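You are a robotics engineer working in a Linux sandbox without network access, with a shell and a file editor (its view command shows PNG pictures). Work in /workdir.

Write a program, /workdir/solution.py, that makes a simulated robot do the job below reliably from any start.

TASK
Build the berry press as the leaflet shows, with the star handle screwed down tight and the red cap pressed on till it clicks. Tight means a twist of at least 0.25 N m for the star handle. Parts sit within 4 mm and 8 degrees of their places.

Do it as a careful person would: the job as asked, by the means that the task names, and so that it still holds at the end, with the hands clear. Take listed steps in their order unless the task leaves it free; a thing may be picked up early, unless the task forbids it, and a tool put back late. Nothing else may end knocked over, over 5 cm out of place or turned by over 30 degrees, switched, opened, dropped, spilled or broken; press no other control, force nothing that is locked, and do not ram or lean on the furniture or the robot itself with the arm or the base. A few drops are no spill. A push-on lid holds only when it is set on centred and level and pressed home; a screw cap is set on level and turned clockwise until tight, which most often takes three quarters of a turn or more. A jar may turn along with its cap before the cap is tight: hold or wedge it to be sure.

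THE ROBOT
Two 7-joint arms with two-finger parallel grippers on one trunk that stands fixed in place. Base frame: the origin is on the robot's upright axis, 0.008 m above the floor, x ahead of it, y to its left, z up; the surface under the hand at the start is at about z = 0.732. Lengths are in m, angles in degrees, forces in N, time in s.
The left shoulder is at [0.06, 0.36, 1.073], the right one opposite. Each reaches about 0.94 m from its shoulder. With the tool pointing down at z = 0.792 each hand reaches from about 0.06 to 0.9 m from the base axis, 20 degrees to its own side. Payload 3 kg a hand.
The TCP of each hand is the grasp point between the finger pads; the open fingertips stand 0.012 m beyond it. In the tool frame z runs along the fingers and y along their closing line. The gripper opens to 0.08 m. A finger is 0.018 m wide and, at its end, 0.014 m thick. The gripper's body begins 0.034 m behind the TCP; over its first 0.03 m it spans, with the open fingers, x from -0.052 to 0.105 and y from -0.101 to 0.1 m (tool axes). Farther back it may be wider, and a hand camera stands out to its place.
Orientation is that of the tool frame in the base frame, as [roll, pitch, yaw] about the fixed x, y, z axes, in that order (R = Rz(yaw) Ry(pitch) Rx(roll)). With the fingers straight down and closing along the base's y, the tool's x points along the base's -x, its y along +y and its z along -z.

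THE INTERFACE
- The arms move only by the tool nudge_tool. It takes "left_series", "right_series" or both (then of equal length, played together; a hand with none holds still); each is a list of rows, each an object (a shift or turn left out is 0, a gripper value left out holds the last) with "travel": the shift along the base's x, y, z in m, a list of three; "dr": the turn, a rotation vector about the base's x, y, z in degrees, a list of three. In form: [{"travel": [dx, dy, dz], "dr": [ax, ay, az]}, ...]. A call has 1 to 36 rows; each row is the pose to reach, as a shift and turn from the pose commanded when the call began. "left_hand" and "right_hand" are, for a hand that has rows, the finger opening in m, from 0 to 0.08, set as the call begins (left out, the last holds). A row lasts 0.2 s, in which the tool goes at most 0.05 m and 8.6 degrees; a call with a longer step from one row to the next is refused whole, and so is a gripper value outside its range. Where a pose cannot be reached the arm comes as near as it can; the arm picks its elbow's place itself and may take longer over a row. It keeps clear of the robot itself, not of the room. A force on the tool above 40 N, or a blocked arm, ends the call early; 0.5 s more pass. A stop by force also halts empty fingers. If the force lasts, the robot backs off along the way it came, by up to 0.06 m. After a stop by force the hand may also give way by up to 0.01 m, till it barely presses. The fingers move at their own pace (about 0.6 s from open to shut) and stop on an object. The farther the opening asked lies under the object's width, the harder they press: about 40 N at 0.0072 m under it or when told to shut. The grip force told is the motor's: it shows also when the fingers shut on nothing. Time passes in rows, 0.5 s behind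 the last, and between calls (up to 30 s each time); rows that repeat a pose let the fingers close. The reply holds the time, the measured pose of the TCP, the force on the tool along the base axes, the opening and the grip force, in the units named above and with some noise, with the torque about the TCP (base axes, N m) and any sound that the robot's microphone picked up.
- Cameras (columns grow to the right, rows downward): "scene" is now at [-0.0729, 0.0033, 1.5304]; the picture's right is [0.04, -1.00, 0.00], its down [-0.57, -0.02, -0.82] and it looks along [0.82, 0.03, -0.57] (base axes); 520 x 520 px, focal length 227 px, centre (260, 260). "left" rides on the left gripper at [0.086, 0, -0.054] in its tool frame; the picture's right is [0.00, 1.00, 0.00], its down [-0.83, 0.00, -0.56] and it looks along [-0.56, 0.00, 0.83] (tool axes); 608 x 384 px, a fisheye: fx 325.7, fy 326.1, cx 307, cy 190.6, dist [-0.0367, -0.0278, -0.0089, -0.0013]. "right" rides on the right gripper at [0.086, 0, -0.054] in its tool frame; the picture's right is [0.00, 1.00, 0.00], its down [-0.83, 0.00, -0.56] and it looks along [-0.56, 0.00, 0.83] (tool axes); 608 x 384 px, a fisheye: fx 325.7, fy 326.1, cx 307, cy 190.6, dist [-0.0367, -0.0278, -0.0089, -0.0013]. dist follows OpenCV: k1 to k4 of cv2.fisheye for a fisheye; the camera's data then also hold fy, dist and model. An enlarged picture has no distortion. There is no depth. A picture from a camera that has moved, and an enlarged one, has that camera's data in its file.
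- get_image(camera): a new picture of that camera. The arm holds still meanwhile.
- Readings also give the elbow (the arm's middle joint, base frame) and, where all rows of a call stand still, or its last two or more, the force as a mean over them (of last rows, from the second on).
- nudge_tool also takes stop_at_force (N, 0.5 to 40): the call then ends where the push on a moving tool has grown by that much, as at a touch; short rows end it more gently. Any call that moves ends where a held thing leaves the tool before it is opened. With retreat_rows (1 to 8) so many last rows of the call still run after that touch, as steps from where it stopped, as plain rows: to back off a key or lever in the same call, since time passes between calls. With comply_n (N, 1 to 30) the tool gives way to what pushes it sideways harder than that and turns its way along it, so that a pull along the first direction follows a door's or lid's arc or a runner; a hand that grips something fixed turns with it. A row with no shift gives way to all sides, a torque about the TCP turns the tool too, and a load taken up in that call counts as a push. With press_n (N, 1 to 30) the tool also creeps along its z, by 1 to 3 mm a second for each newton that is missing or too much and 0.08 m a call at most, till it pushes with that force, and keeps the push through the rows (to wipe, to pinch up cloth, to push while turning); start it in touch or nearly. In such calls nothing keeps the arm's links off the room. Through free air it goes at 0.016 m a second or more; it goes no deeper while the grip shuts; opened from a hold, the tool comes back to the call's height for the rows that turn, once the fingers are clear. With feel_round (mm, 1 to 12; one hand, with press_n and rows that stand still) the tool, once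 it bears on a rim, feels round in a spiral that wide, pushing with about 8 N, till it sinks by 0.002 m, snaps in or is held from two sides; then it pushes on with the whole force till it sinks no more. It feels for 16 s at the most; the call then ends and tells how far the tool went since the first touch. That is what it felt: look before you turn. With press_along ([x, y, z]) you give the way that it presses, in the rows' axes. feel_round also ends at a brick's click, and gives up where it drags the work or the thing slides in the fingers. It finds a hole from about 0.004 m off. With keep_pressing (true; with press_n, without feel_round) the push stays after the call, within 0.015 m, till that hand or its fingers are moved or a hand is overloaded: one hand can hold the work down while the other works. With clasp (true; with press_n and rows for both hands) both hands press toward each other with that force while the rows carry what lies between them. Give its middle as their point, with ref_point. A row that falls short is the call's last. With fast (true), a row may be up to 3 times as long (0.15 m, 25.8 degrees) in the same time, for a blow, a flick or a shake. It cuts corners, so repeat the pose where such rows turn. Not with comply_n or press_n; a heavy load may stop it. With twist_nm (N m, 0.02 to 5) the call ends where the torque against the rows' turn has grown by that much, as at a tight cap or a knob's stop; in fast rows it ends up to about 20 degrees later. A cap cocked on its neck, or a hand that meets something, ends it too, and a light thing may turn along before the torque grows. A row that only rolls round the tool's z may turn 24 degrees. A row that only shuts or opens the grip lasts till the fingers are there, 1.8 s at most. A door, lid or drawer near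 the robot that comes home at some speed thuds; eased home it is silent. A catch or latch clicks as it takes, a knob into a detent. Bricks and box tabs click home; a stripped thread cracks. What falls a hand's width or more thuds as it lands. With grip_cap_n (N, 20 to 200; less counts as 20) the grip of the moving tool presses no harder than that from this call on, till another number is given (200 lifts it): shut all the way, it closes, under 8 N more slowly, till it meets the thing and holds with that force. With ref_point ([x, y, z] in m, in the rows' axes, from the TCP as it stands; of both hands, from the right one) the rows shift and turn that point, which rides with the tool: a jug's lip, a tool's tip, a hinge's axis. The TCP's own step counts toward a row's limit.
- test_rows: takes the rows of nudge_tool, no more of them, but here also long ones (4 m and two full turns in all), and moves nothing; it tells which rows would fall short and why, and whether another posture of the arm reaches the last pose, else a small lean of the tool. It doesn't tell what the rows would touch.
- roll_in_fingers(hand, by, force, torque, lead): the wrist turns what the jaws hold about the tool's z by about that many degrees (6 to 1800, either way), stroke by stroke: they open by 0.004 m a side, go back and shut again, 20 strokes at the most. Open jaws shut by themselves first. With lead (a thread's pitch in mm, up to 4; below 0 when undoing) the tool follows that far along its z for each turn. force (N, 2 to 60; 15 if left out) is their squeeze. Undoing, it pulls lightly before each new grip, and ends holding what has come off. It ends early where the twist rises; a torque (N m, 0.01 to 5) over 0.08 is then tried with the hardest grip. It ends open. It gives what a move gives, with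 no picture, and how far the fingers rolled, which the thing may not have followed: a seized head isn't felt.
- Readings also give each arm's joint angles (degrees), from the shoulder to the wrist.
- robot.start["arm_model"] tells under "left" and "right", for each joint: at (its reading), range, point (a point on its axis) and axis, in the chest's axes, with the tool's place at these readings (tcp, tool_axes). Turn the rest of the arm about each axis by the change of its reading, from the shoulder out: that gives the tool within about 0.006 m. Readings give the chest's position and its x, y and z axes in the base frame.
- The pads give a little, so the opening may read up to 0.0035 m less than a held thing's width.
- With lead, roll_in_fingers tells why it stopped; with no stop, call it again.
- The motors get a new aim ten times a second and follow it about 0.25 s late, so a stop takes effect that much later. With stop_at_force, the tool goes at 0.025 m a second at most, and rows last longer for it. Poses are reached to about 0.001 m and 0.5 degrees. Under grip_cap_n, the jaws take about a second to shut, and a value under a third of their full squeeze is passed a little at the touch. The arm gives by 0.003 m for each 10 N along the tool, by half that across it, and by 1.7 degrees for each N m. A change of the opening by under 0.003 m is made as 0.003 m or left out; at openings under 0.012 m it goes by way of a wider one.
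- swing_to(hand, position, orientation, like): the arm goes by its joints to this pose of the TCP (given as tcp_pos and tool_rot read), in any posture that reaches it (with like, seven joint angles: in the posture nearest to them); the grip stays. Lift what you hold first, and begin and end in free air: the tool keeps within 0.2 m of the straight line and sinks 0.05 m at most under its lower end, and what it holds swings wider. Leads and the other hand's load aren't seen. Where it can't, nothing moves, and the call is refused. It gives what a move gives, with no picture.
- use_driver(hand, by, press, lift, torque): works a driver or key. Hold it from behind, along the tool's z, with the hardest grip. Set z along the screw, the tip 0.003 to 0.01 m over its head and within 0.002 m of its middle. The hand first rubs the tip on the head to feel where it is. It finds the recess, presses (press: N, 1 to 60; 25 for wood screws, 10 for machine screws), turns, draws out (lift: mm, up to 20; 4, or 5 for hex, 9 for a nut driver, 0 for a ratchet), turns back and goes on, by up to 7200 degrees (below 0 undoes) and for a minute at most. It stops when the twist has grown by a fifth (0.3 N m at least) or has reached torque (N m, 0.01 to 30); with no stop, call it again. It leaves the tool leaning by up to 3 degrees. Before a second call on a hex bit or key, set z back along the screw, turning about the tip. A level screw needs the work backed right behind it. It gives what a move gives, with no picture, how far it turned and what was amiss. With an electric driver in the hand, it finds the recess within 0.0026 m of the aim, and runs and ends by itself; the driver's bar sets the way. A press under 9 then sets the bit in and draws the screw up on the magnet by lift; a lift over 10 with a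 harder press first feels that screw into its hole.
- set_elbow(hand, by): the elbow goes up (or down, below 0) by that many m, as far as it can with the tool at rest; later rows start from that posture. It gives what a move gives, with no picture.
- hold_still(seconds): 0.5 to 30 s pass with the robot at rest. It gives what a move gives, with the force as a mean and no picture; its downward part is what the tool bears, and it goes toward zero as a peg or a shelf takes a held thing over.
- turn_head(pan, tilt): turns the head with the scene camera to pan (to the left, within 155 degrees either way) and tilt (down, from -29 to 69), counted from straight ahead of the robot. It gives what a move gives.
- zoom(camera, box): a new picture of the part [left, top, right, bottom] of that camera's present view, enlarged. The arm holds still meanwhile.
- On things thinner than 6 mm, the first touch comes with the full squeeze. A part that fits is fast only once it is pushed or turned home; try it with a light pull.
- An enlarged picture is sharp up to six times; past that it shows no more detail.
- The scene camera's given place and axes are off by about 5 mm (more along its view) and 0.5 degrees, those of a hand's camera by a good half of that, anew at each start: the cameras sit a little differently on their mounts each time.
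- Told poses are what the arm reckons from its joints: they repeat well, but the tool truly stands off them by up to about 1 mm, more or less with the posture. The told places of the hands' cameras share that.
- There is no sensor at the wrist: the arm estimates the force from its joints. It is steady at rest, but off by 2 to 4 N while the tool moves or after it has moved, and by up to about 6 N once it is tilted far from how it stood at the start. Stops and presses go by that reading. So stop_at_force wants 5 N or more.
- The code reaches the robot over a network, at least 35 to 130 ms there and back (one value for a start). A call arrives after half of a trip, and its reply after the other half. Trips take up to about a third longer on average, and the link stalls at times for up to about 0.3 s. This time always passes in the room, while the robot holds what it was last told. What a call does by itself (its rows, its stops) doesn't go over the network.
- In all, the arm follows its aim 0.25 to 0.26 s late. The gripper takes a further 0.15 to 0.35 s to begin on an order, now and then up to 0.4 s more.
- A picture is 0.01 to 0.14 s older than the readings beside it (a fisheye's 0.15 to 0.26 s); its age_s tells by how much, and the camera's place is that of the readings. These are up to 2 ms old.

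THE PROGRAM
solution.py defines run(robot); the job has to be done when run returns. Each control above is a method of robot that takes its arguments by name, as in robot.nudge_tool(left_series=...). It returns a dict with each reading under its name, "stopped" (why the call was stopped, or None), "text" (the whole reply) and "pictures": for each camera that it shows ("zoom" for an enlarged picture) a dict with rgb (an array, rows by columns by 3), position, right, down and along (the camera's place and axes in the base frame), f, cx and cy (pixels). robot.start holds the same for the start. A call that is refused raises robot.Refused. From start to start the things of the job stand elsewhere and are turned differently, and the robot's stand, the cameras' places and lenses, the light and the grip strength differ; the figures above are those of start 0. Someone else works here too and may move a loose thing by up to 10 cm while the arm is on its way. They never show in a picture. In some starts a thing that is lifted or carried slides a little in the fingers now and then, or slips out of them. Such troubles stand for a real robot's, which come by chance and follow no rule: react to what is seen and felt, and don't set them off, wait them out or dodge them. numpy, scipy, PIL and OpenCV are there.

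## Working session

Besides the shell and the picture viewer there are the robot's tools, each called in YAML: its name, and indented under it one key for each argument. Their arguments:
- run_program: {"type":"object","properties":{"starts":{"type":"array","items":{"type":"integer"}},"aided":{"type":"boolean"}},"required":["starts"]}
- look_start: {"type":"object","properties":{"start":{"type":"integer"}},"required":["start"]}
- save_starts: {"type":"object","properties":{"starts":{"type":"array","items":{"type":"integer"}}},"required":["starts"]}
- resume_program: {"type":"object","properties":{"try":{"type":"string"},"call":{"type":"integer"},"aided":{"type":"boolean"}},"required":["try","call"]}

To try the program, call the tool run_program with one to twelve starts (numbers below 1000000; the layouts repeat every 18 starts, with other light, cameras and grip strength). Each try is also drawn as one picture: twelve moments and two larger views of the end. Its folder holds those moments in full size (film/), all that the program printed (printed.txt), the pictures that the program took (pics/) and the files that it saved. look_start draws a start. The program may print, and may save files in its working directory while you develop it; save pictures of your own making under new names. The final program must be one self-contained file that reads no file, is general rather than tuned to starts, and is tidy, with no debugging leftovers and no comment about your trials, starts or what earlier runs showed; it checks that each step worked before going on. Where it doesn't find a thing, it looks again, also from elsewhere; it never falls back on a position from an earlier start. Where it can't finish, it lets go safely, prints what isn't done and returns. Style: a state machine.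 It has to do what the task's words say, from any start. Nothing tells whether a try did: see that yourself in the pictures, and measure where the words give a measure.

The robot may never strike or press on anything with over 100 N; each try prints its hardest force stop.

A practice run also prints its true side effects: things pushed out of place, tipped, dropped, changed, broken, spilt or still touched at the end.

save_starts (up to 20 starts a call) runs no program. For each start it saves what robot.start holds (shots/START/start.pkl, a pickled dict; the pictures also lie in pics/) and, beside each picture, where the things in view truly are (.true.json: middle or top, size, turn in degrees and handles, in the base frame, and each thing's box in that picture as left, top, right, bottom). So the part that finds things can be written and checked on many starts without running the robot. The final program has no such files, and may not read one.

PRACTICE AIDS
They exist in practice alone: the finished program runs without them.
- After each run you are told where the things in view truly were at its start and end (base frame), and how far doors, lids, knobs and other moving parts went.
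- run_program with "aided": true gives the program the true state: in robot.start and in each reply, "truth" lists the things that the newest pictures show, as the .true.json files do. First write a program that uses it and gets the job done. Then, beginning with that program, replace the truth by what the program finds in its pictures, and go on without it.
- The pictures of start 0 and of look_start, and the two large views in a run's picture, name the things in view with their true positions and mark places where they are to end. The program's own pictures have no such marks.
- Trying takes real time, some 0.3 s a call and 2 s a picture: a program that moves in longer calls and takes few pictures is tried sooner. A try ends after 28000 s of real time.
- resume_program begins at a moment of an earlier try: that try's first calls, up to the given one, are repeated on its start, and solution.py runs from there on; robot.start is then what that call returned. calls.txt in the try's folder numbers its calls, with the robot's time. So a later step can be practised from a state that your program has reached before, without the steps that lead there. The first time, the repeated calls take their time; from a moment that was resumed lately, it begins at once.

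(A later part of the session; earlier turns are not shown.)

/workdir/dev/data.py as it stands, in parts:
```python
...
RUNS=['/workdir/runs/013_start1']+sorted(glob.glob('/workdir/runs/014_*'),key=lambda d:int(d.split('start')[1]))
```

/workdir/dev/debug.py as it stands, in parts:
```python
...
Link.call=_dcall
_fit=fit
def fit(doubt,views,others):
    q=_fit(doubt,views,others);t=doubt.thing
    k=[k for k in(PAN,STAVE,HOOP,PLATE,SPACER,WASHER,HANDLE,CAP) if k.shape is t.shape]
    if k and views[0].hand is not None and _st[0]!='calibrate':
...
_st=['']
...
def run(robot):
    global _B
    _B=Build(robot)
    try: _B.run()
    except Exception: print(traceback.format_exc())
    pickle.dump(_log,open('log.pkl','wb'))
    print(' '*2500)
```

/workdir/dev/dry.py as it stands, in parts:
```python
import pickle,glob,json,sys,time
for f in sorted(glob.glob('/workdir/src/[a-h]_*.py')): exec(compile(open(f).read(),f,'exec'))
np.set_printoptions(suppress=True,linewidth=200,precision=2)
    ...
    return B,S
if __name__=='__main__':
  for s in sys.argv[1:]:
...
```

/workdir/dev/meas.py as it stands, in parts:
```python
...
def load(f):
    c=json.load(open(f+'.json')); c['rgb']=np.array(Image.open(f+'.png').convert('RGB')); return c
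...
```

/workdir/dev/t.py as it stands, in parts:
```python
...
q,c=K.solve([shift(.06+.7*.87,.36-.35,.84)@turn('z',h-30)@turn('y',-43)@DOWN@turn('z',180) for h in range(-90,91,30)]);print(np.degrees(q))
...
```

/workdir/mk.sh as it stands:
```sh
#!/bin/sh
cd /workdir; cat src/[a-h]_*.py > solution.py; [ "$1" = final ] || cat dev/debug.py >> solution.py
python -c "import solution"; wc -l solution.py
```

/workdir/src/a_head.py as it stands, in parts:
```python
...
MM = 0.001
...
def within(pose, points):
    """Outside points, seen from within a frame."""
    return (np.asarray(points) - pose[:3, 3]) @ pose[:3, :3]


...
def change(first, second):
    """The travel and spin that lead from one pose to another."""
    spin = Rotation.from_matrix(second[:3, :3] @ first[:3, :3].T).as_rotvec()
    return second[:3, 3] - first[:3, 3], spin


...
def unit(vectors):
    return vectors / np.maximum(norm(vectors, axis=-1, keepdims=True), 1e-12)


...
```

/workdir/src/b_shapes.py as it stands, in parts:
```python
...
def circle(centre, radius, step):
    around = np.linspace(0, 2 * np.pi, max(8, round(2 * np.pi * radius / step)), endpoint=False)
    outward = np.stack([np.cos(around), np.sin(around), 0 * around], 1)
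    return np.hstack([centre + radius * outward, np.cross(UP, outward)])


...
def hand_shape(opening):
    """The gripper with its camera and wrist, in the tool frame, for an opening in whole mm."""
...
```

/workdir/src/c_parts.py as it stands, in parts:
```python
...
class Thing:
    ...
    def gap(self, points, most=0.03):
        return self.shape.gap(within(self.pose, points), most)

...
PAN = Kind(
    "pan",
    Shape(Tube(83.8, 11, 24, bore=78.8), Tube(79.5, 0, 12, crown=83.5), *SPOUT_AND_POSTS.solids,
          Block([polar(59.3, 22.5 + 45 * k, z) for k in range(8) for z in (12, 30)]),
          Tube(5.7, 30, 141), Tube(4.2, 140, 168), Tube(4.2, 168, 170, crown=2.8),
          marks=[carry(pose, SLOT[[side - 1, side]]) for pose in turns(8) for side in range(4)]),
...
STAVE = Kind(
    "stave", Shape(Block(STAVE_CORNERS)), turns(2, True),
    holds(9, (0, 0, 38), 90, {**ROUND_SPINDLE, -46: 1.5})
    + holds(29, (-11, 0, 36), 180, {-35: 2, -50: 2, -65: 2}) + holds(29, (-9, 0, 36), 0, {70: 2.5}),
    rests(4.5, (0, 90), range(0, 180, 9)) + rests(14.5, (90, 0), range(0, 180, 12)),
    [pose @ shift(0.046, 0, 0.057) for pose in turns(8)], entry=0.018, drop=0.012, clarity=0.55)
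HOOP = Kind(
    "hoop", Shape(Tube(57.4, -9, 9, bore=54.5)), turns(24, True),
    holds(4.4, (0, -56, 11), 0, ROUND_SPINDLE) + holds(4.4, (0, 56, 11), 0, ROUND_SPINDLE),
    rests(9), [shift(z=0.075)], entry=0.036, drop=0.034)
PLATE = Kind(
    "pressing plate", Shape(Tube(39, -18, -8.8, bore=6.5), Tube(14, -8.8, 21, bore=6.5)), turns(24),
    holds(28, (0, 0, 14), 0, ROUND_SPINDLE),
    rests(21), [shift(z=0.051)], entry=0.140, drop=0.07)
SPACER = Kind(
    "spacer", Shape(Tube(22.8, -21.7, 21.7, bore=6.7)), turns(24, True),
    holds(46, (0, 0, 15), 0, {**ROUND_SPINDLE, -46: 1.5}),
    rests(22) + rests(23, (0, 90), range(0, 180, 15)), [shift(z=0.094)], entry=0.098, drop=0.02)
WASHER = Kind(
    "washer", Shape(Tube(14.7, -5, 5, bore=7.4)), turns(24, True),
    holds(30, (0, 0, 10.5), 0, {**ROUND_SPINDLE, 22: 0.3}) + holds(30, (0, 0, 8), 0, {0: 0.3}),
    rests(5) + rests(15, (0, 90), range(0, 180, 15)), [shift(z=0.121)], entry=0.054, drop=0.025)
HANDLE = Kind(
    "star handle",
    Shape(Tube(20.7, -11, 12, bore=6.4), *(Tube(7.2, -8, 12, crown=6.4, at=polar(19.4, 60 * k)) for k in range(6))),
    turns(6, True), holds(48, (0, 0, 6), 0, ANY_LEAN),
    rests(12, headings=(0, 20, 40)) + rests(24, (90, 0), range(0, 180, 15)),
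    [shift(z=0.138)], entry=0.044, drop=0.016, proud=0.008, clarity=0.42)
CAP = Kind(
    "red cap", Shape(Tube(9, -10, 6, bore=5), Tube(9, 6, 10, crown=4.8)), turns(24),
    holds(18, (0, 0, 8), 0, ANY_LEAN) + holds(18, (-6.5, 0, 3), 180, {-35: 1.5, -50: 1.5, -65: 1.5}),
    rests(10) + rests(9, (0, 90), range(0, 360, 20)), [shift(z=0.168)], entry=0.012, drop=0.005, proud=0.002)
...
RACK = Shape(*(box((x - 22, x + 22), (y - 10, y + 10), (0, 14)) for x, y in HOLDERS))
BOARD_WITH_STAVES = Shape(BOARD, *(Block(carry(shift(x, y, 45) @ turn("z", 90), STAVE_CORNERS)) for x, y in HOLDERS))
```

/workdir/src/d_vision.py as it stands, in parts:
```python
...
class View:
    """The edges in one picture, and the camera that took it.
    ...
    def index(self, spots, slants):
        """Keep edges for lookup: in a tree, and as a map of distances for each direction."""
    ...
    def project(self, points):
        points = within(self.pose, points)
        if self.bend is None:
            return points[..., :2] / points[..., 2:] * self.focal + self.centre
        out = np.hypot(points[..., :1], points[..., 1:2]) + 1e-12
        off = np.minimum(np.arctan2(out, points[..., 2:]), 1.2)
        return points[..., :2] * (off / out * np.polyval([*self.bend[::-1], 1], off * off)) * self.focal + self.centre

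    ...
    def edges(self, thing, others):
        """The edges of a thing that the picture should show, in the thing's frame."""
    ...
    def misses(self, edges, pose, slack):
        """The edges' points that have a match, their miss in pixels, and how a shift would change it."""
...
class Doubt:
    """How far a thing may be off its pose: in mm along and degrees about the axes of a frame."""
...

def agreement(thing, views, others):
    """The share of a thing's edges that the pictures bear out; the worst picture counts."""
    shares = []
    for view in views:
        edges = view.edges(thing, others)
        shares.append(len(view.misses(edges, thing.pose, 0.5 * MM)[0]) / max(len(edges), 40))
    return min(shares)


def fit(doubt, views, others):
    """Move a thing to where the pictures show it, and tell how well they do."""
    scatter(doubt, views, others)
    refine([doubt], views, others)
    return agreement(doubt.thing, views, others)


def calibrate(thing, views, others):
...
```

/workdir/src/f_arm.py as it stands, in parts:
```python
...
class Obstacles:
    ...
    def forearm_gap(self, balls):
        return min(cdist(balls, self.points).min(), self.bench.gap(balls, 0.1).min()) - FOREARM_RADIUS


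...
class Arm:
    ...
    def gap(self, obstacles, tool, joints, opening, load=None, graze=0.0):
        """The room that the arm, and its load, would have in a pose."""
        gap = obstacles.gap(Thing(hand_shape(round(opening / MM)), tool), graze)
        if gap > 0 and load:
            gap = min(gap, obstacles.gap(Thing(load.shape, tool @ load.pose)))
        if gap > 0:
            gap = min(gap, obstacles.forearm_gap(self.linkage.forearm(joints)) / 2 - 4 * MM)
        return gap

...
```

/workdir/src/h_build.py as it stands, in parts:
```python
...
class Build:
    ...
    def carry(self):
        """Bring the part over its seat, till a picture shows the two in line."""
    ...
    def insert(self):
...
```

```bash
cd /workdir && cat runs/015_start0/printed.txt | head -40; cat runs/015_start7/printed.txt | head -30
```

```text
0.0 # 0 SURVEY  l [  4  -9   4 128   1  61   7] w 0.0799 cpu 0 
6.0 # 13 CALIBRATE  l [ -8 -29 -12 147  -7  62 -16] w 0.0799 cpu 5 
calibrate: the left hand finds no place to look from
6.0 # 13 RECOVER  l [ -8 -29 -12 147  -7  62 -16] w 0.0799 cpu 6 
15.1 # 15 SURVEY  l [ -8 -31 -12 141  -6  70 -16] w 0.0799 cpu 6 
17.7 # 28 CALIBRATE  l [ -8 -29 -12 147  -7  62 -16] w 0.0799 cpu 10 
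calibrate: the left hand finds no place to look from
17.7 # 28 RECOVER  l [ -8 -29 -12 147  -7  62 -16] w 0.0799 cpu 11 
26.8 # 30 SURVEY  l [ -8 -31 -12 141  -6  70 -16] w 0.0799 cpu 11 
29.4 # 43 CALIBRATE  l [ -8 -29 -12 147  -7  62 -16] w 0.0799 cpu 16 
calibrate: the left hand finds no place to look from
29.4 # 43 RECOVER  l [ -8 -29 -12 147  -7  62 -16] w 0.0799 cpu 16 
38.6 # 45 SURVEY  l [ -8 -31 -12 141  -6  70 -16] w 0.0799 cpu 16 
41.2 # 58 CALIBRATE  l [ -8 -29 -12 147  -7  62 -16] w 0.0799 cpu 21 
calibrate: the left hand finds no place to look from
41.2 # 58 RECOVER  l [ -8 -29 -12 147  -7  62 -16] w 0.0799 cpu 21 
50.2 # 60 SURVEY  l [ -8 -31 -12 141  -6  70 -16] w 0.0799 cpu 21 
52.9 # 73 CALIBRATE  l [ -8 -29 -12 147  -7  62 -16] w 0.0799 cpu 25 
calibrate: the left hand finds no place to look from
52.9 # 73 RECOVER  l [ -8 -29 -12 147  -7  62 -16] w 0.0799 cpu 25 
61.4 # 75 SURVEY  l [ -8 -31 -12 141  -6  70 -16] w 0.0799 cpu 25 
64.0 # 88 CALIBRATE  l [ -8 -29 -12 147  -7  62 -16] w 0.0799 cpu 30 
calibrate: the left hand finds no place to look from
64.0 # 88 GIVE_UP  l [ -8 -29 -12 147  -7  62 -16] w 0.0799 cpu 30 
Not done: stave, stave, stave, stave, stave, stave, stave, stave, hoop, pressing plate, spacer, washer, star handle, red cap
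                                                                                                                                                                                                                                                                                                                                                                                                                                                                                                                                                                                                                                                                                                                                                                                                                                                                                                                                                                                                                                                                                                                                                                                                                                                                                                                                                                                                                                                                                                                                                                                                                                                                                                                                                                                                                                                                                                                                                                                                                                                                                                                                                                                                                                                                                                                                                                                                                                                                                                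                                                                                                    
0.0 # 0 SURVEY  l [ 22   3   7 122   0  54  29] w 0.0799 cpu 0 
6.6 # 11 CALIBRATE  l [ -1 -30 -19 147 -11  62 -12] w 0.0799 cpu 6 
calibrate: the left hand finds no place to look from
6.6 # 11 RECOVER  l [ -1 -30 -19 147 -11  62 -12] w 0.0799 cpu 6 
16.1 # 13 SURVEY  l [ -1 -32 -18 141 -10  70 -12] w 0.0799 cpu 6 
18.8 # 24 CALIBRATE  l [  0 -30 -20 147 -11  62 -12] w 0.0799 cpu 11 
calibrate: the left hand finds no place to look from
18.8 # 24 RECOVER  l [  0 -30 -20 147 -11  62 -12] w 0.0799 cpu 11 
28.1 # 26 SURVEY  l [  0 -32 -18 141 -10  70 -12] w 0.0799 cpu 11 
30.8 # 37 CALIBRATE  l [  0 -30 -20 147 -11  62 -12] w 0.0799 cpu 17 
calibrate: the left hand finds no place to look from
30.8 # 37 RECOVER  l [  0 -30 -20 147 -11  62 -12] w 0.0799 cpu 17 
40.4 # 39 SURVEY  l [  0 -32 -18 141 -10  70 -12] w 0.0799 cpu 17 
43.0 # 50 CALIBRATE  l [  0 -30 -19 147 -11  62 -12] w 0.0799 cpu 22 
calibrate: the left hand finds no place to look from
43.0 # 50 RECOVER  l [  0 -30 -19 147 -11  62 -12] w 0.0799 cpu 23 
52.6 # 52 SURVEY  l [  0 -32 -18 141 -10  70 -12] w 0.0799 cpu 23 
55.3 # 63 CALIBRATE  l [ -1 -30 -19 147 -11  62 -12] w 0.0799 cpu 28 
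calibrate: the left hand finds no place to look from
55.3 # 63 RECOVER  l [ -1 -30 -19 147 -11  62 -12] w 0.0799 cpu 28 
64.6 # 65 SURVEY  l [  1 -32 -19 141 -11  70 -12] w 0.0799 cpu 28 
67.2 # 76 CALIBRATE  l [  0 -30 -20 147 -11  62 -12] w 0.0799 cpu 33 
calibrate: the left hand finds no place to look from
67.2 # 76 GIVE_UP  l [  0 -30 -20 147 -11  62 -12] w 0.0799 cpu 33 
Not done: stave, stave, stave, stave, stave, stave, stave, stave, hoop, pressing plate, spacer, washer, star handle, red cap
                                                                                                                                                                                                                                                                                                                                                                                                                                                                                                                                                                                                                                                                                                                                                                                                                                                                                                                                                                                                                                                                                                                                                                                                                                                                                                                                                                                                                                                                                                                                                                                                                                                                                                                                                                                                                                                                                                                                                                        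                                                                                                                                                                                                                                                                                                                                                                                                                                                                                                                                                                                                                            
```

```bash
cd /workdir && sed -i 's/self.bench.gap(balls, 0.1).min()) - FOREARM_RADIUS/self.bench.gap(balls, 0.15).min()) - FOREARM_RADIUS/; s|obstacles.forearm_gap(self.linkage.forearm(joints)) / 2 - 4 \* MM|obstacles.forearm_gap(self.linkage.forearm(joints)) - 6 * MM|' src/f_arm.py && ./mk.sh && cat > p.sh <<'E'
#!/bin/sh
# p.sh run [from] [lines]
sed 's/ *$//' runs/$1/printed.txt | tail -n +${2:-1} | head -${3:-400} | cut -c1-${4:-230}
E
chmod +x p.sh
```

```text
1405 solution.py
```

run_program:
  starts: [0,3]
  aided: true

```text
start 0: the program ran to its end; ended at 142 s after 135 calls; force stops 0; side effects: none; picture: runs/016_start0/film.png
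truly, at the start (base frame, m): berry press pan middle [0.654, 0.003, 0.826], turned -84.0 degrees; oak stave middle [0.695, 0.153, 0.786], turned -84.0 degrees; oak stave middle [0.69, 0.205, 0.786], turned -84.0 degrees; oak stave middle [0.685, 0.257, 0.786], turned -84.0 degrees; oak stave middle [0.679, 0.308, 0.786], turned -84.0 degrees; oak stave middle [0.596, 0.143, 0.786], turned -84.0 degrees; oak stave middle [0.591, 0.195, 0.786], turned -84.0 degrees; oak stave middle [0.585, 0.246, 0.786], turned -84.0 degrees; oak stave middle [0.58, 0.298, 0.786], turned -84.0 degrees; basket hoop middle [0.734, -0.169, 0.75], turned -84.0 degrees; pressing plate middle [0.742, -0.358, 0.762], turned -84.0 degrees; spacer block middle [0.625, -0.408, 0.76], turned 82.0 degrees; thrust washer middle [0.616, -0.198, 0.746], turned 47.0 degrees; star handle middle [0.586, -0.315, 0.753], turned 3.0 degrees; spindle cap middle [0.532, 0.273, 0.751], turned -131.0 degrees; berry press leaflet middle [0.951, -0.24, 0.865], turned -78.0 degrees
truly, at the end (base frame, m): berry press pan middle [0.654, 0.003, 0.826], turned -84.0 degrees; oak stave middle [0.695, 0.153, 0.786], turned -84.0 degrees; oak stave middle [0.69, 0.205, 0.786], turned -84.0 degrees; oak stave middle [0.685, 0.257, 0.786], turned -84.0 degrees; oak stave middle [0.679, 0.308, 0.786], turned -84.0 degrees; oak stave middle [0.596, 0.143, 0.786], turned -84.0 degrees; oak stave middle [0.591, 0.195, 0.786], turned -84.0 degrees; oak stave middle [0.585, 0.246, 0.786], turned -84.0 degrees; oak stave middle [0.58, 0.298, 0.786], turned -84.0 degrees; basket hoop middle [0.734, -0.169, 0.75], turned -84.0 degrees; pressing plate middle [0.742, -0.358, 0.762], turned -84.0 degrees; spacer block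 middle [0.625, -0.408, 0.76], turned 82.0 degrees; thrust washer middle [0.616, -0.198, 0.746], turned 47.0 degrees; star handle middle [0.586, -0.315, 0.753], turned 3.0 degrees; spindle cap middle [0.532, 0.273, 0.751], turned -131.0 degrees

start 3: the program ran to its end; ended at 289 s after 216 calls; force stops 0; side effects: none; picture: runs/016_start3/film.png
truly, at the start (base frame, m): berry press pan middle [0.696, 0.09, 0.827], turned -92.0 degrees; oak stave middle [0.757, 0.233, 0.787], turned -92.0 degrees; oak stave middle [0.759, 0.285, 0.787], turned -92.0 degrees; oak stave middle [0.76, 0.337, 0.787], turned -92.0 degrees; oak stave middle [0.762, 0.389, 0.787], turned -92.0 degrees; oak stave middle [0.657, 0.236, 0.787], turned -92.0 degrees; oak stave middle [0.659, 0.288, 0.787], turned -92.0 degrees; oak stave middle [0.66, 0.34, 0.787], turned -92.0 degrees; oak stave middle [0.662, 0.392, 0.787], turned -92.0 degrees; basket hoop middle [0.781, -0.109, 0.751], turned -7.0 degrees; pressing plate middle [0.713, -0.266, 0.763], turned -81.0 degrees; spacer block middle [0.575, -0.043, 0.764], turned 61.0 degrees; thrust washer middle [0.658, -0.078, 0.747], turned 77.0 degrees; star handle middle [0.593, -0.212, 0.754], turned 15.0 degrees; spindle cap middle [0.699, 0.318, 0.752], turned -85.0 degrees; berry press leaflet middle [0.964, -0.173, 0.865], turned -93.0 degrees
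truly, at the end (base frame, m): berry press pan middle [0.696, 0.09, 0.827], turned -92.0 degrees; oak stave middle [0.739, 0.056, 0.799], turned -47.0 degrees; oak stave middle [0.759, 0.285, 0.787], turned -92.0 degrees; oak stave middle [0.76, 0.337, 0.787], turned -92.0 degrees; oak stave middle [0.762, 0.389, 0.787], turned -92.0 degrees; oak stave middle [0.706, 0.044, 0.799], turned -92.0 degrees; oak stave middle [0.674, 0.058, 0.799], turned 43.0 degrees; oak stave middle [0.66, 0.34, 0.787], turned -92.0 degrees; oak stave middle [0.662, 0.392, 0.787], turned -92.0 degrees; basket hoop middle [0.781, -0.109, 0.751], turned -7.0 degrees; pressing plate middle [0.713, -0.266, 0.763], turned -81.0 degrees; spacer block middle [0.575, -0.043, 0.764], turned 61.0 degrees; thrust washer middle [0.658, -0.078, 0.747], turned 77.0 degrees; star handle middle [0.593, -0.212, 0.754], turned 15.0 degrees; spindle cap middle [0.699, 0.318, 0.752], turned -85.0 degrees
```

```bash
cd /workdir && ./p.sh 016_start0 1 30; ./p.sh 016_start3 1 110
```

```text
0.0 # 0 SURVEY  l [  4  -9   4 128   1  61   7] w 0.0799 cpu 0
6.0 # 13 CALIBRATE  l [ -8 -29 -12 147  -7  62 -16] w 0.0799 cpu 5
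66.5 # 54 ARRANGE  l [-55 -33  31 146  18  64 -36] w 0.0799 cpu 20
66.5 # 54 APPROACH stave l [-55 -33  31 146  18  64 -36] w 0.0799 cpu 22
      #57 fit stave v1 q0.63 moved [ 0.1 -0.   1.3] [ 0.3  0.5 -0.7] tilt 1/0 err [-0.5 -0.5  1.4]
      #60 fit stave v2 q0.50 moved [-0.1 -0.1  0.1] [-0.2 -0.2  0.5] tilt 0/0 err [-0.6 -0.6  1.5]
approach: the stave is not where it was
89.7 # 60 RECOVER stave l [-14  57  45  77 -13  99  37] w 0.0368 cpu 23
93.3 # 62 FIND stave l [-16  54  47  76 -11 103  38] w 0.0438 cpu 23
97.5 # 75 APPROACH stave l [-59 -35  34 147  21  64 -39] w 0.0438 cpu 37
approach: there is no way to take the stave to its seat
97.5 # 75 RECOVER stave l [-59 -35  34 147  21  64 -39] w 0.0438 cpu 37
115.6 # 77 FIND stave l [-59 -37  32 141  20  72 -39] w 0.0508 cpu 37
117.5 # 90 APPROACH stave l [-58 -34  34 146  21  64 -38] w 0.0508 cpu 38
approach: there is no way to take the stave to its seat
117.5 # 90 RECOVER stave l [-58 -34  34 146  21  64 -38] w 0.0508 cpu 38
123.4 # 92 FIND stave l [-59 -36  32 140  19  73 -38] w 0.0578 cpu 38
125.3 # 105 APPROACH stave l [-59 -35  35 147  21  64 -39] w 0.0578 cpu 40
approach: there is no way to take the stave to its seat
125.3 # 105 RECOVER stave l [-59 -35  35 147  21  64 -39] w 0.0578 cpu 40
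131.1 # 107 FIND stave l [-58 -37  32 141  19  72 -38] w 0.0648 cpu 40
133.0 # 120 APPROACH stave l [-59 -35  34 146  21  65 -39] w 0.0648 cpu 41
approach: there is no way to take the stave to its seat
133.0 # 120 RECOVER stave l [-59 -35  34 146  21  65 -39] w 0.0648 cpu 41
139.1 # 122 FIND stave l [-58 -36  31 141  19  72 -38] w 0.0718 cpu 41
141.1 # 135 APPROACH stave l [-59 -34  34 146  20  65 -38] w 0.0718 cpu 43
approach: there is no way to take the stave to its seat
141.1 # 135 GIVE_UP stave l [-59 -34  34 146  20  65 -38] w 0.0718 cpu 43
Not done: stave, stave, stave, stave, stave, stave, stave, stave, hoop, pressing plate, spacer, washer, star handle, red cap

0.0 # 0 SURVEY  l [ -3 -14   0 136   0  58  -3] w 0.08 cpu 0
6.0 # 13 CALIBRATE  l [-10 -29 -10 147  -6  61 -17] w 0.08 cpu 6
69.0 # 54 ARRANGE  l [-50 -32  26 147  16  63 -34] w 0.08 cpu 22
69.0 # 54 APPROACH stave l [-50 -32  26 147  16  63 -34] w 0.08 cpu 23
      #58 fit stave v1 q0.74 moved [-0.1  0.   0.6] [-0.2 -0.3 -0.1] tilt 0/0 err [ 0.4 -0.1 -0.1]
      #61 fit stave v2 q0.64 moved [-0.  0.  0.] [-0.  -0.3 -0.4] tilt 1/0 err [ 0.4 -0.1 -0.1]
96.5 # 61 PICK stave r [ 50  60  -2  63 -58  40 -88] w 0.0372 cpu 24 cost 1.15 lift 0 hold 0
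      #66 fit stave v1 q0.92 moved [-1.8  0.3 -1.4] [ 0.3 -2.6  0.2] tilt 2/0 err [-2.  -0.3 -0.3]
105.3 # 66 CARRY stave r [ 50  61  -2  63 -59  40 -87] w 0.009 cpu 25
      #69 fit stave v1 q0.92 moved [1.7 0.  0.9] [-0.   2.2 -0.2] tilt 3/2 err [0.4 0.1 0.1]
      #69 fit pan v1 q0.89 moved [-0.4  0.   0.1] [-0. -0. -0.] tilt 0/0 err [-0.5  0.2 -0.6]
111.0 # 70 INSERT stave r [ 41  45 -11  92 -74  19 -75] w 0.009 cpu 25 cost 0.95 lift 1 hold 0
118.0 # 73 INSPECT stave r [ 39  36  -7  96 -68  23 -85] w 0.016 cpu 25
      misfit [0.4 1.1 0.3]
      #79 fit pan v2 q0.80 moved [ 0.2 -0.4  0. ] [ 0.   0.  -0.1] tilt 0/0 err [-0.2 -0.2 -0.5]
      #79 fit stave v2 q0.72 moved [ 0.3 -0.2  0.2] [-0.2  0.3 -0. ] tilt 0/0 err [ 0.1 -0.5 -0. ]
      misfit [0.2 0.5 0.1]
122.5 # 79 APPROACH stave r [ 45  42  -6  92 -72  29 -75] w 0.0796 cpu 26
      #86 fit stave v1 q0.82 moved [-0.6 -0.   0.3] [ 0.1 -0.  -0.2] tilt 0/0 err [-0.1 -0.1 -0.3]
      #89 fit stave v2 q0.57 moved [0.1 0.3 0.4] [ 0.1 -0.3  0.1] tilt 0/0 err [0.  0.2 0.1]
142.5 # 89 PICK stave l [  38   44  -36  113  -34  -21 -125] w 0.0368 cpu 27 cost 1.98 lift 0 hold 0
      #94 fit stave v1 q0.92 moved [-0.7  0.5 -0.4] [0.1 0.1 0.1] tilt 1/0 err [-0.4 -0.5  0.2]
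151.2 # 94 CARRY stave l [  38   47  -36  114  -28  -23 -129] w 0.009 cpu 28
      #97 fit stave v1 q0.94 moved [-0.1  0.2  0.4] [-0.1 -0.  -0. ] tilt 0/1 err [-0.5 -1.3 -0. ]
      #97 fit pan v1 q0.86 moved [-0.2 -0.8  0.1] [ 0.  -0.   0.1] tilt 0/0 err [-0.5 -1.  -0.4]
157.4 # 98 INSERT stave l [ 60  54 -37  88 -27  39 -78] w 0.009 cpu 28 cost 0.80 lift 1 hold 0
164.1 # 101 INSPECT stave l [ 61  46 -38  90 -27  44 -84] w 0.016 cpu 28
      misfit [0.3 0.5 0.2]
      #107 fit pan v2 q0.83 moved [0.3 0.5 0. ] [ 0. -0.  0.] tilt 0/0 err [-0.2 -0.5 -0.4]
      #107 fit stave v2 q0.71 moved [-0.1  0.5  0.6] [-0.  -0.1 -0. ] tilt 0/0 err [ 0.1 -0.6  0.3]
      misfit [0.3 0.7 0.3]
168.7 # 107 APPROACH stave l [ 72  42 -43 108 -33  35 -72] w 0.0796 cpu 29
      #110 fit stave v1 q0.81 moved [0.3 0.4 0.9] [-0.2  0.1  0.2] tilt 0/0 err [0.4 0.3 0.2]
      #113 fit stave v2 q0.78 moved [-0.   0.4  0.4] [ 0.2 -0.  -0.3] tilt 0/0 err [0.4 0.7 0.6]
178.7 # 113 PICK stave l [ 25  63 -36  58  27 114  -9] w 0.0376 cpu 30 cost 1.18 lift 0 hold 0
      #118 fit stave v1 q0.93 moved [0.1 0.3 0.1] [-0.2 -0.1 -0.1] tilt 0/0 err [0.7 0.5 0.5]
187.6 # 118 CARRY stave l [ 26  64 -36  58  28 113 -10] w 0.009 cpu 31
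      #122 fit stave v1 q0.85 moved [ 0.1 -0.2  0.3] [0.3 0.2 0.1] tilt 1/1 err [-0.7 -0.1  1. ]
      #122 fit pan v1 q0.74 moved [-0.9  1.2  0. ] [-0.  -0.   0.2] tilt 0/0 err [-1.1  0.6 -0.4]
198.9 # 123 INSERT stave l [  -9   44   31  119  -22  -18 -197] w 0.009 cpu 31 cost 1.88 lift 1 hold 0
205.9 # 126 INSPECT stave l [ -17   35   37  120  -38  -10 -179] w 0.016 cpu 31
      misfit [0.5 1.  0. ]
      #133 fit pan v2 q0.76 moved [0.9 0.  0. ] [-0.  -0.  -0.1] tilt 0/0 err [-0.2  0.7 -0.3]
      #133 fit stave v2 q0.59 moved [ 0.5  0.4 -0.3] [-0.3  0.3  0.7] tilt 0/0 err [ 0.1  0.6 -0.3]
      misfit [ 0.3 -0.   0.5]
220.1 # 133 APPROACH stave l [ 30  21   1 124  92  18  64] w 0.0796 cpu 33
      #137 fit stave v1 q0.76 moved [-0.6  0.   0.8] [-0.  -0.3 -0.1] tilt 0/0 err [-0.6 -0.1  0.1]
      #140 fit stave v2 q0.54 moved [0.2 0.6 0.4] [ 0.6 -0.1 -0.2] tilt 1/0 err [-0.4  0.5  0.5]
approach: the stave is not where it was
234.8 # 140 RECOVER stave l [  15   38   -9  118    3  -22 -174] w 0.0366 cpu 34
238.2 # 142 FIND stave l [  17   32  -11  120    2  -17 -174] w 0.0436 cpu 34
245.9 # 156 APPROACH stave l [ 25 -38 -42 146 -27  67   1] w 0.0436 cpu 48
approach: there is no way to take the stave to its seat
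245.9 # 156 RECOVER stave l [ 25 -38 -42 146 -27  67   1] w 0.0436 cpu 48
264.0 # 158 FIND stave l [ 25 -40 -38 140 -25  75   1] w 0.0506 cpu 48
265.9 # 171 APPROACH stave l [ 26 -39 -42 146 -27  68   2] w 0.0506 cpu 49
approach: there is no way to take the stave to its seat
265.9 # 171 RECOVER stave l [ 26 -39 -42 146 -27  68   2] w 0.0506 cpu 49
271.4 # 173 FIND stave l [ 25 -40 -38 140 -25  75   1] w 0.0576 cpu 49
273.3 # 186 APPROACH stave l [ 26 -39 -42 146 -27  67   2] w 0.0576 cpu 50
approach: there is no way to take the stave to its seat
273.3 # 186 RECOVER stave l [ 26 -39 -42 146 -27  67   2] w 0.0576 cpu 50
278.9 # 188 FIND stave l [ 25 -40 -39 140 -25  74   1] w 0.0646 cpu 50
280.8 # 201 APPROACH stave l [ 26 -38 -42 146 -27  67   1] w 0.0646 cpu 52
approach: there is no way to take the stave to its seat
280.8 # 201 RECOVER stave l [ 26 -38 -42 146 -27  67   1] w 0.0646 cpu 52
286.5 # 203 FIND stave l [ 26 -41 -39 140 -25  75   1] w 0.0716 cpu 52
288.4 # 216 APPROACH stave l [ 25 -38 -42 146 -27  67   2] w 0.0716 cpu 53
approach: there is no way to take the stave to its seat
288.4 # 216 GIVE_UP stave l [ 25 -38 -42 146 -27  67   2] w 0.0716 cpu 53
Not done: stave, stave, stave, stave, stave, hoop, pressing plate, spacer, washer, star handle, red cap
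```

```bash
cd /workdir && ls runs/016_start0/pics | head -50 | tr '\n' ' '; sed -n 55,64p runs/016_start0/calls.txt | cut -c1-200; cat dev/data.py
```

```text
000_left.json 000_left.png 000_right.json 000_right.png 000_scene.json 000_scene.png 004_scene.json 004_scene.png 005_zoom.json 005_zoom.png 006_zoom.json 006_zoom.png 007_zoom.json 007_zoom.png 008_zoom.json 008_zoom.png 009_zoom.json 009_zoom.png 010_zoom.json 010_zoom.png 011_zoom.json 011_zoom.png 012_zoom.json 012_zoom.png 013_zoom.json 013_zoom.png 014_zoom.json 014_zoom.png 018_left.json 018_left.png 022_left.json 022_left.png 027_left.json 027_left.png 031_left.json 031_left.png 038_right.json 038_right.png 041_right.json 041_right.png 046_right.json 046_right.png 050_right.json 050_right.png 054_scene.json 054_scene.png 055_zoom.json 055_zoom.png 056_zoom.json 056_zoom.png 55 83.1 s test_rows
56 87.2 s nudge_tool
57 87.3 s get_image
58 87.6 s test_rows
59 89.7 s nudge_tool
60 89.7 s get_image
61 91.9 s nudge_tool
62 93.3 s nudge_tool
63 93.5 s test_rows
64 97.5 s nudge_tool
import pickle,glob,time,sys,os
from PIL import Image
for f in ('a_head','b_shapes','c_parts','d_vision','e_kin','f_arm'): exec(compile(open(f'/workdir/src/{f}.py').read(),f,'exec'))
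np.set_printoptions(suppress=True,linewidth=200,precision=2)
class Run:
    def __init__(s,d):
        s.d=d;s.log=pickle.load(open(d+'/log.pkl','rb'))
        fs=sorted(f for f in glob.glob(d+'/pics/*.png') if '/000_' not in f);assert len(fs)==len(s.log),(len(fs),len(s.log))
        for l,f in zip(s.log,fs): l['file']=f
        s.mounts={k:Thing(None,np.eye(4)) for k in('scene','left','right')}
        s.T={};s.st={}
        for l in s.log:
            for t in l['truth']:
                n=t['name'].split()[-1];s.T[n]=t
                if n=='stave': s.st[tuple(t['centre'])]=t
        s.st=list(s.st.values())
        t=s.T['pan'];s.z0=t['foot_top_z'][0]
        s.pan=shift(*t['centre'][:2],s.z0)@turn('z',t['yaw'])@shift(0,.012)
        c=np.mean([t['centre'] for t in s.st[:8]],0)
        d=np.array(s.st[3]['centre'])+s.st[7]['centre']-np.array(s.st[0]['centre'])-s.st[4]['centre']
        s.board=shift(c[0],c[1],s.z0)@turn('z',bearing(d)-90)@shift(0,-.223)
    def true(s,n):
        t=s.T[n] if isinstance(n,str) else s.st[n]
        return shift(*t['centre'])@turn('z',t['yaw'])
    def pic(s,l): return dict(l['pic'],rgb=np.array(Image.open(l['file']).convert('RGB')))
    def views(s,tag):
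        out=[]
        for l in s.log:
            if l['tag']==tag:
                h=l['cam'];r=l['rd']
                out.append(View(s.pic(l),s.mounts[h],Thing(hand_shape(80))));out[-1].hand.pose=out[-1].pose@inv(CAMERA_MOUNT)
        return out
    def mosaic_pic(s):
        T=[l for l in s.log if l['tag'].startswith('tile')];rows={}
        for l in T: rows.setdefault(l['tag'].split()[1],[]).append(s.pic(l)['rgb'])
        return dict(T[0]['pic'],rgb=np.vstack([np.hstack(r) for r in rows.values()]))
    def mosaic(s): return View(s.mosaic_pic(),s.mounts['scene'])
def overlay(v,things,others=(),size=380,crop=True):
    P=np.vstack([v.project(t.skin) for t in things]);c=(P.min(0)+P.max(0))/2;h=np.ptp(P,axis=0).max()*.6+6
    k=size/(2*h);M=np.array([[k,0,size/2-k*c[0]],[0,k,size/2-k*c[1]]])
    im=cv2.warpAffine(v.rgb,M,(size,size),flags=cv2.INTER_CUBIC)
    for u in (v.spots*k+M[:,2]).round().astype(int):
        if 0<=u[0]<size and 0<=u[1]<size: im[u[1],u[0]]=(0,255,255)
    for t in things:
        e=v.edges(t,others)
        if not len(e): continue
        for u in v.project(carry(t.pose,e[:,:3])): cv2.circle(im,tuple((u*k+M[:,2]).round().astype(int).tolist()),1,(255,0,0),-1)
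        for u in v.project(v.misses(e,t.pose,.0005)[0]): cv2.circle(im,tuple((u*k+M[:,2]).round().astype(int).tolist()),1,(0,0,255),-1)
    return im if v.hand is None else im[::-1,::-1].copy()
def sheet(ims,cols,out='/workdir/a.png'):
    ims=list(ims)
    while len(ims)%cols: ims.append(ims[0]*0)
    Image.fromarray(np.vstack([np.hstack(ims[i:i+cols]) for i in range(0,len(ims),cols)])).save(out)
def err(a,b):
    t,r=change(b,a);return np.r_[t*1000,np.degrees(r)].round(1)
RUNS=['/workdir/runs/013_start1']+sorted(glob.glob('/workdir/runs/014_*'),key=lambda d:int(d.split('start')[1]))
```

```bash
cd /workdir && python - <<'E'
s=open('dev/debug.py').read()
s=s.replace('''_fit=fit
def fit(doubt,views,others):
    q=_fit(doubt,views,others);t=doubt.thing
''','''_vinit=View.__init__;_fits=[]
def _dv(s,*a):
    _vinit(s,*a);s.n=_n[0]
View.__init__=_dv
_SH={id(k.shape):k.name for k in(PAN,STAVE,HOOP,PLATE,SPACER,WASHER,HANDLE,CAP)};_SH[id(RACK)]='rack';_SH[id(BOARD_WITH_STAVES)]='board'
_fit=fit
def fit(doubt,views,others):
    q=_fit(doubt,views,others);t=doubt.thing
    _fits.append(dict(n=_n[0],state=_st[0],name=_SH.get(id(t.shape)),views=[v.n for v in views],start=doubt.start,frame=doubt.frame,spread=doubt.spread,pose=t.pose,q=q,others=[(_SH.get(id(o.shape)),o.pose) for o in others if o is not t]))
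''')
s=s.replace("pickle.dump(_log,open('log.pkl','wb'))","pickle.dump(_log,open('log.pkl','wb'));pickle.dump(_fits,open('fits.pkl','wb'))")
open('dev/debug.py','w').write(s)
E
cat > dev/lg.py <<'E'
import pickle,glob,time,sys,os
os.environ['OMP_NUM_THREADS']=os.environ['OPENBLAS_NUM_THREADS']='1'
from PIL import Image
for f in sorted(glob.glob('/workdir/src/[a-h]_*.py')): exec(compile(open(f).read(),f,'exec'))
np.set_printoptions(suppress=True,linewidth=200,precision=2)
KINDS={k.name:k for k in(PAN,STAVE,HOOP,PLATE,SPACER,WASHER,HANDLE,CAP)}
SH={n:k.shape for n,k in KINDS.items()};SH['rack']=RACK;SH['board']=BOARD_WITH_STAVES
ORDER=[STAVE]*8+[HOOP,PLATE,SPACER,WASHER,HANDLE,CAP]
class Run:
    def __init__(s,d):
        d='/workdir/runs/'+d;s.d=d;log=pickle.load(open(d+'/log.pkl','rb'))
        fs=sorted((f for f in glob.glob(d+'/pics/*.png') if '/000_' not in f),key=lambda f:int(f.split('/')[-1].split('_')[0]))
        if len(fs)!=len(log): print('pics',len(fs),len(log))
        for l,f in zip(log,fs): l['file']=f
        s.log={l['n']:l for l in log}
        s.fits=pickle.load(open(d+'/fits.pkl','rb')) if os.path.exists(d+'/fits.pkl') else []
    def pic(s,n): l=s.log[n];return dict(l['pic'],rgb=np.array(Image.open(l['file']).convert('RGB')))
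    def view(s,n):
        l=s.log[n];m=Thing(None,l['mount'])
        if l['cam']=='scene':
            T=[]
            while 'zoom' in s.log[n]['file']: T.insert(0,s.pic(n));n-=1
            rows={}
            for t in T: rows.setdefault(round(t['cy']),[]).append(t['rgb'])
            return View(dict(T[0],rgb=np.vstack([np.hstack(r) for r in rows.values()])),m)
        return View(s.pic(n),m,Thing(hand_shape(round(l['opening']/MM)),l['tool']))
    def things(s,n):
        l=s.log[n]
        return [Thing(sh,p) for sh,p in [(RACK,l['bench']),(PAN.shape,l['pan'])]+[(k.shape,p) for k,p in zip(ORDER,l['parts'])] if p is not None]
    def fit(s,n,name=None,k=0):
        f=[f for f in s.fits if f['n']==n and name in(None,f['name'])][k]
        return f,[s.view(v) for v in f['views']],[Thing(SH[a],p) for a,p in f['others'] if a]
    def doubt(s,f):
        d=Doubt(Thing(SH[f['name']],f['start']),1,1,f['frame']);d.spread=f['spread'];return d
def overlay(v,things,others=(),size=380,crop=True,marks=True):
    P=np.vstack([v.project(t.skin) for t in things]);c=(P.min(0)+P.max(0))/2;h=np.ptp(P,axis=0).max()*.6+6
    if not crop: c=v.corner/2;h=v.corner.max()/2
    k=size/(2*h);M=np.array([[k,0,size/2-k*c[0]],[0,k,size/2-k*c[1]]])
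    im=cv2.warpAffine(v.rgb,M,(size,size),flags=cv2.INTER_CUBIC)
    for u in (v.spots*k+M[:,2]).round().astype(int):
        if marks and 0<=u[0]<size and 0<=u[1]<size: im[u[1],u[0]]=(0,255,255)
    for t in things:
        e=v.edges(t,others)
        if not len(e) or not marks: continue
        for u in v.project(carry(t.pose,e[:,:3])): cv2.circle(im,tuple((u*k+M[:,2]).round().astype(int).tolist()),1,(255,0,0),-1)
        for u in v.project(v.misses(e,t.pose,.0005)[0]): cv2.circle(im,tuple((u*k+M[:,2]).round().astype(int).tolist()),1,(0,0,255),-1)
    return im if v.hand is None else im[::-1,::-1].copy()
def sheet(ims,cols,out='/workdir/a.png'):
    ims=list(ims)
    while len(ims)%cols: ims.append(ims[0]*0)
    Image.fromarray(np.vstack([np.hstack(ims[i:i+cols]) for i in range(0,len(ims),cols)])).save(out)
def err(a,b):
    t,r=change(b,a);return np.r_[t*1000,np.degrees(r)].round(1)
if __name__=='__main__':
    ims=[]
    for a in sys.argv[1:]:
        if '_start' in a: R=Run(a);continue
        n,_,name=a.partition(':');f,V,O=R.fit(int(n),next((k for k in SH if name and name in k),None))
        ims+=[overlay(v,[Thing(SH[f['name']],f['pose'])],O) for v in V]
    sheet(ims,min(len(ims),4))
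E
python - <<'E'
import sys;sys.path.insert(0,'dev')
from lg import *
ims=[]
for d,ns in (('016_start0',(57,60)),('016_start3',(137,140))):
    R=Run(d)
    for n in ns:
        T=R.things(ns[1]);l=R.log[ns[1]];t=T[2+l['part']];ims.append(overlay(R.view(n),[t],T))
sheet(ims,4)
E
```

```text
(no output)
```

View /workdir/a.png

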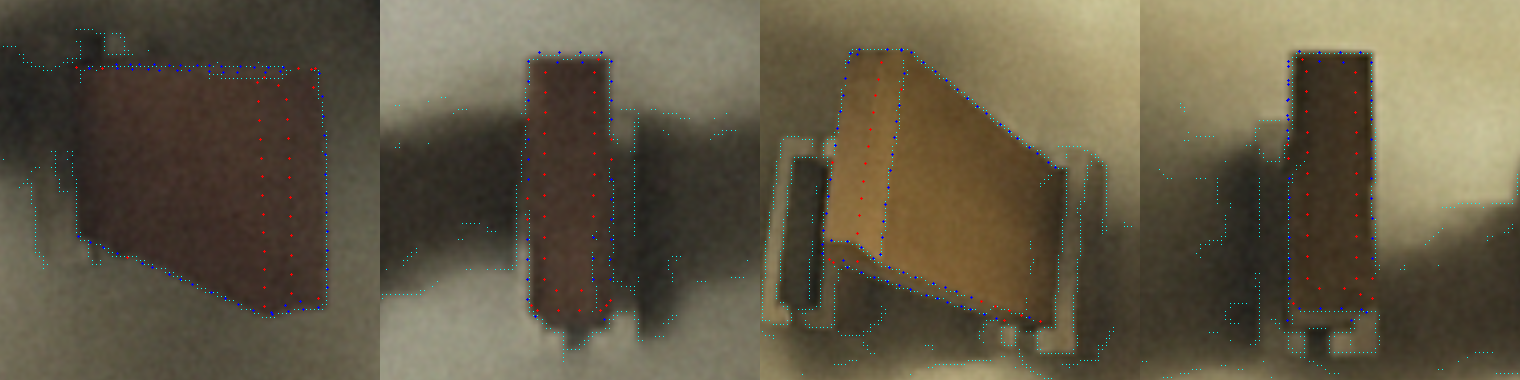

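```bash
cd /workdir && python - <<'E'
import re
s=open('src/d_vision.py').read()
old=s[s.index('def agreement'):s.index('def fit(')]
new='''def agreement(thing, views, others):
    """The share of a thing's edges that the pictures bear out; the worst picture counts.

    A crease between two faces may not show in flat light, so only a missing contour counts against it.
    """
    shares = []
    for view in views:
        edges = view.edges(thing, others)
        behind = edges[:, :3] + MM * unit(edges[:, :3] - within(thing.pose, view.eye))
        contours = edges[thing.shape.gap(behind) > -0.15 * MM]
        found, found_contours = (len(view.misses(some, thing.pose, 0.5 * MM)[0]) for some in (edges, contours))
        shares.append(found / max(found + len(contours) - found_contours, 30))
    return min(shares)


'''
s=s.replace(old,new)
open('src/d_vision.py','w').write(s)
E
cat dev/t3.py dev/t4.py; python - <<'E'
import sys;sys.path.insert(0,'dev')
from data import *
R=Run(RUNS[1]);print([l['tag'] for l in R.log])
E
```

```text
from data import *
cal=pickle.load(open('cal.pkl','rb'));F=pickle.load(open('fits.pkl','rb'))
M=dict(
stave=(lambda a,b,c,d,e:Shape(Block([lattice((-d,d),(-e,e),(-c,c)),lattice((-a,a),(-b,b),(-45,45))])),[2.4,12.4,40,4.5,14.5]),
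cap=(lambda r,z,c,b:Shape(Tube(r,b,z,bore=5),Tube(r,z,10,crown=c)),[9,6,5,-10]),
handle=(lambda r,b,lr,lc,z0,z1,zb:Shape(Tube(r,zb,12,bore=b),*(Tube(lr,z0,z1,at=polar(lc,60*k)) for k in range(6))),[20.7,6.7,6.7,20.2,-10,11,-11]),
washer=(lambda r,b,z:Shape(Tube(r,-z,z,bore=b)),[15,7.2,4.8]),
block=(lambda r,b,z:Shape(Tube(r,-z,z,bore=b)),[23,7.2,21.7]),
plate=(lambda R,z0,z1,r,b:Shape(Tube(R,z0,z1,bore=b),Tube(r,z1-1,21,bore=b)),[39,-18,-9,14,7.2]),
hoop=(lambda r,b,z:Shape(Tube(r,-z,z,bore=b)),[58,54.5,9]))
for n in sys.argv[1:]:
    D=[]
    for d in RUNS[:8]:
        r=Run(d)
        for k,m in cal[d][1].items(): r.mounts[k].pose=m
        V=r.views(n)+r.views(n+'z')
        P=F[d,n][0]
        if r.T[n]['tilt']==0: P=placed(r.true(0 if n=='stave' else n),P[:3,3])
        D.append((V,P,[Thing(RACK_SHAPE,r.board)]))
    f,p=M[n];p=np.array(p,float)
    def sc(p):
        S=f(*p);out=[]
        for V,P,O in D:
            t=Thing(S,P);refine([Doubt(t,3,.3)],V,O)
            for v in V:
                e=v.edges(t,O);x,m,_=v.misses(e,t.pose,.001);out.append(np.exp(-(m/(.5+.0003*v.scale(x)))**2).sum()/len(e))
        return np.mean(out)
    b=b0=sc(p)
    for st in(1,.4,.2):
        for i in range(len(p)):
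            for s in(st,-st):
                for _ in range(4):
                    q=p.copy();q[i]+=s;v=sc(q)
                    if v<=b+.002:break
                    b,p=v,q
    print(n,p,round(b0,3),round(b,3),flush=True)
from data import *
cal=pickle.load(open('cal.pkl','rb'));ims=[]
for d in RUNS[int(sys.argv[1])::2]:
    r=Run(d);t0=time.time();v=r.mosaic()
    def best(shape,rests,spots,n,tr,sp,O):
        out=[]
        for P in likely_poses(v,shape,rests,spots,n):
            t=Thing(shape,P);out.append((fit(Doubt(t,tr,sp),[v],O),t))
        return out
    S=lattice(np.arange(.45,.95,.005),np.arange(-.3,.3,.005),[.748])
    o=best(PAN_SHAPE,[turn('z',a) for a in(0,15,30)],S,1,(4,4,8),(.01,.01,8),[])
    pan=o[0][1];qs=[agreement(Thing(PAN_SHAPE,pan.pose@turn('z',45*k)),[v],[]) for k in range(8)]
    pan.pose=pan.pose@turn('z',45*np.argmax(qs))
    s=f'{d[-7:]} pan {np.sort(qs)[::-1][:2]} {err(pan.pose,r.pan)[[0,1,2,5]]}'
    r.mounts['scene'].pose=cal[d][1]['scene'];pan.pose=cal[d][0]
    S=lattice(np.arange(-.15,.15,.006),np.arange(-.15,.15,.006),[0])+pan.place
    o=best(FULL_BOARD_SHAPE,[turn('z',a) for a in range(-20,21,2)],S,2,(4,4,1),(.01,.01,1),[pan])
    s+=f' board {np.array([q for q,t in o])} {err(o[0][1].pose,r.board)[[0,1,2,5]]} {time.time()-t0:.0f}s\n   '
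    B=o[0][1].pose;O=[pan,Thing(RACK_SHAPE,B)]+[Thing(SHAPES['stave'],B@shift(x*MM,y*MM,.045)@turn('z',90)) for x,y in RACK]
    S=lattice(np.arange(-.3,.2,.004),np.arange(-.52,.52,.004),[0.]);S=S[(S[:,0]<.145)|(S[:,1]>.02)];S[(abs(S[:,:2])>[.128,.39]).any(1),2]=-.009;S=carry(B,S)
    for n in('hoop','plate','block','handle','washer','cap'):
        v.ignore(O);sh=SHAPES[n]
        rests=[shift(0,0,-sh.low[2])@turn('z',a) for a in((0,20,40) if n=='handle' else (0,))]
        o=best(sh,rests,S,4,(4,4,2),(12,12,10) if n!='hoop' else 2,O)
        s+=n[:3]+' '+' '.join(f"{q*100:.0f}{'*%.0f'%norm(err(t.pose,r.true(n))[:3]) if norm(t.place-r.true(n)[:3,3])<.015 else ''}" for q,t in o)
        q,t=max(o,key=lambda a:a[0]);s+=f' {v.colour(t).astype(int)}| '
        if q>.45:O.append(t)
    print(s,round(time.time()-t0),flush=True)
['scene', 'tile 0 0', 'tile 0 1', 'tile 0 2', 'tile 0 3', 'tile 1 0', 'tile 1 1', 'tile 1 2', 'tile 1 3', 'home', 'pan', 'pan', 'pan', 'over', 'stave', 'stavez', 'stave', 'cap', 'capz', 'cap', 'home', 'pan', 'pan', 'pan', 'over', 'hoop', 'hoop', 'plate', 'plate', 'block', 'block', 'washer', 'washer', 'handle', 'handle']
```

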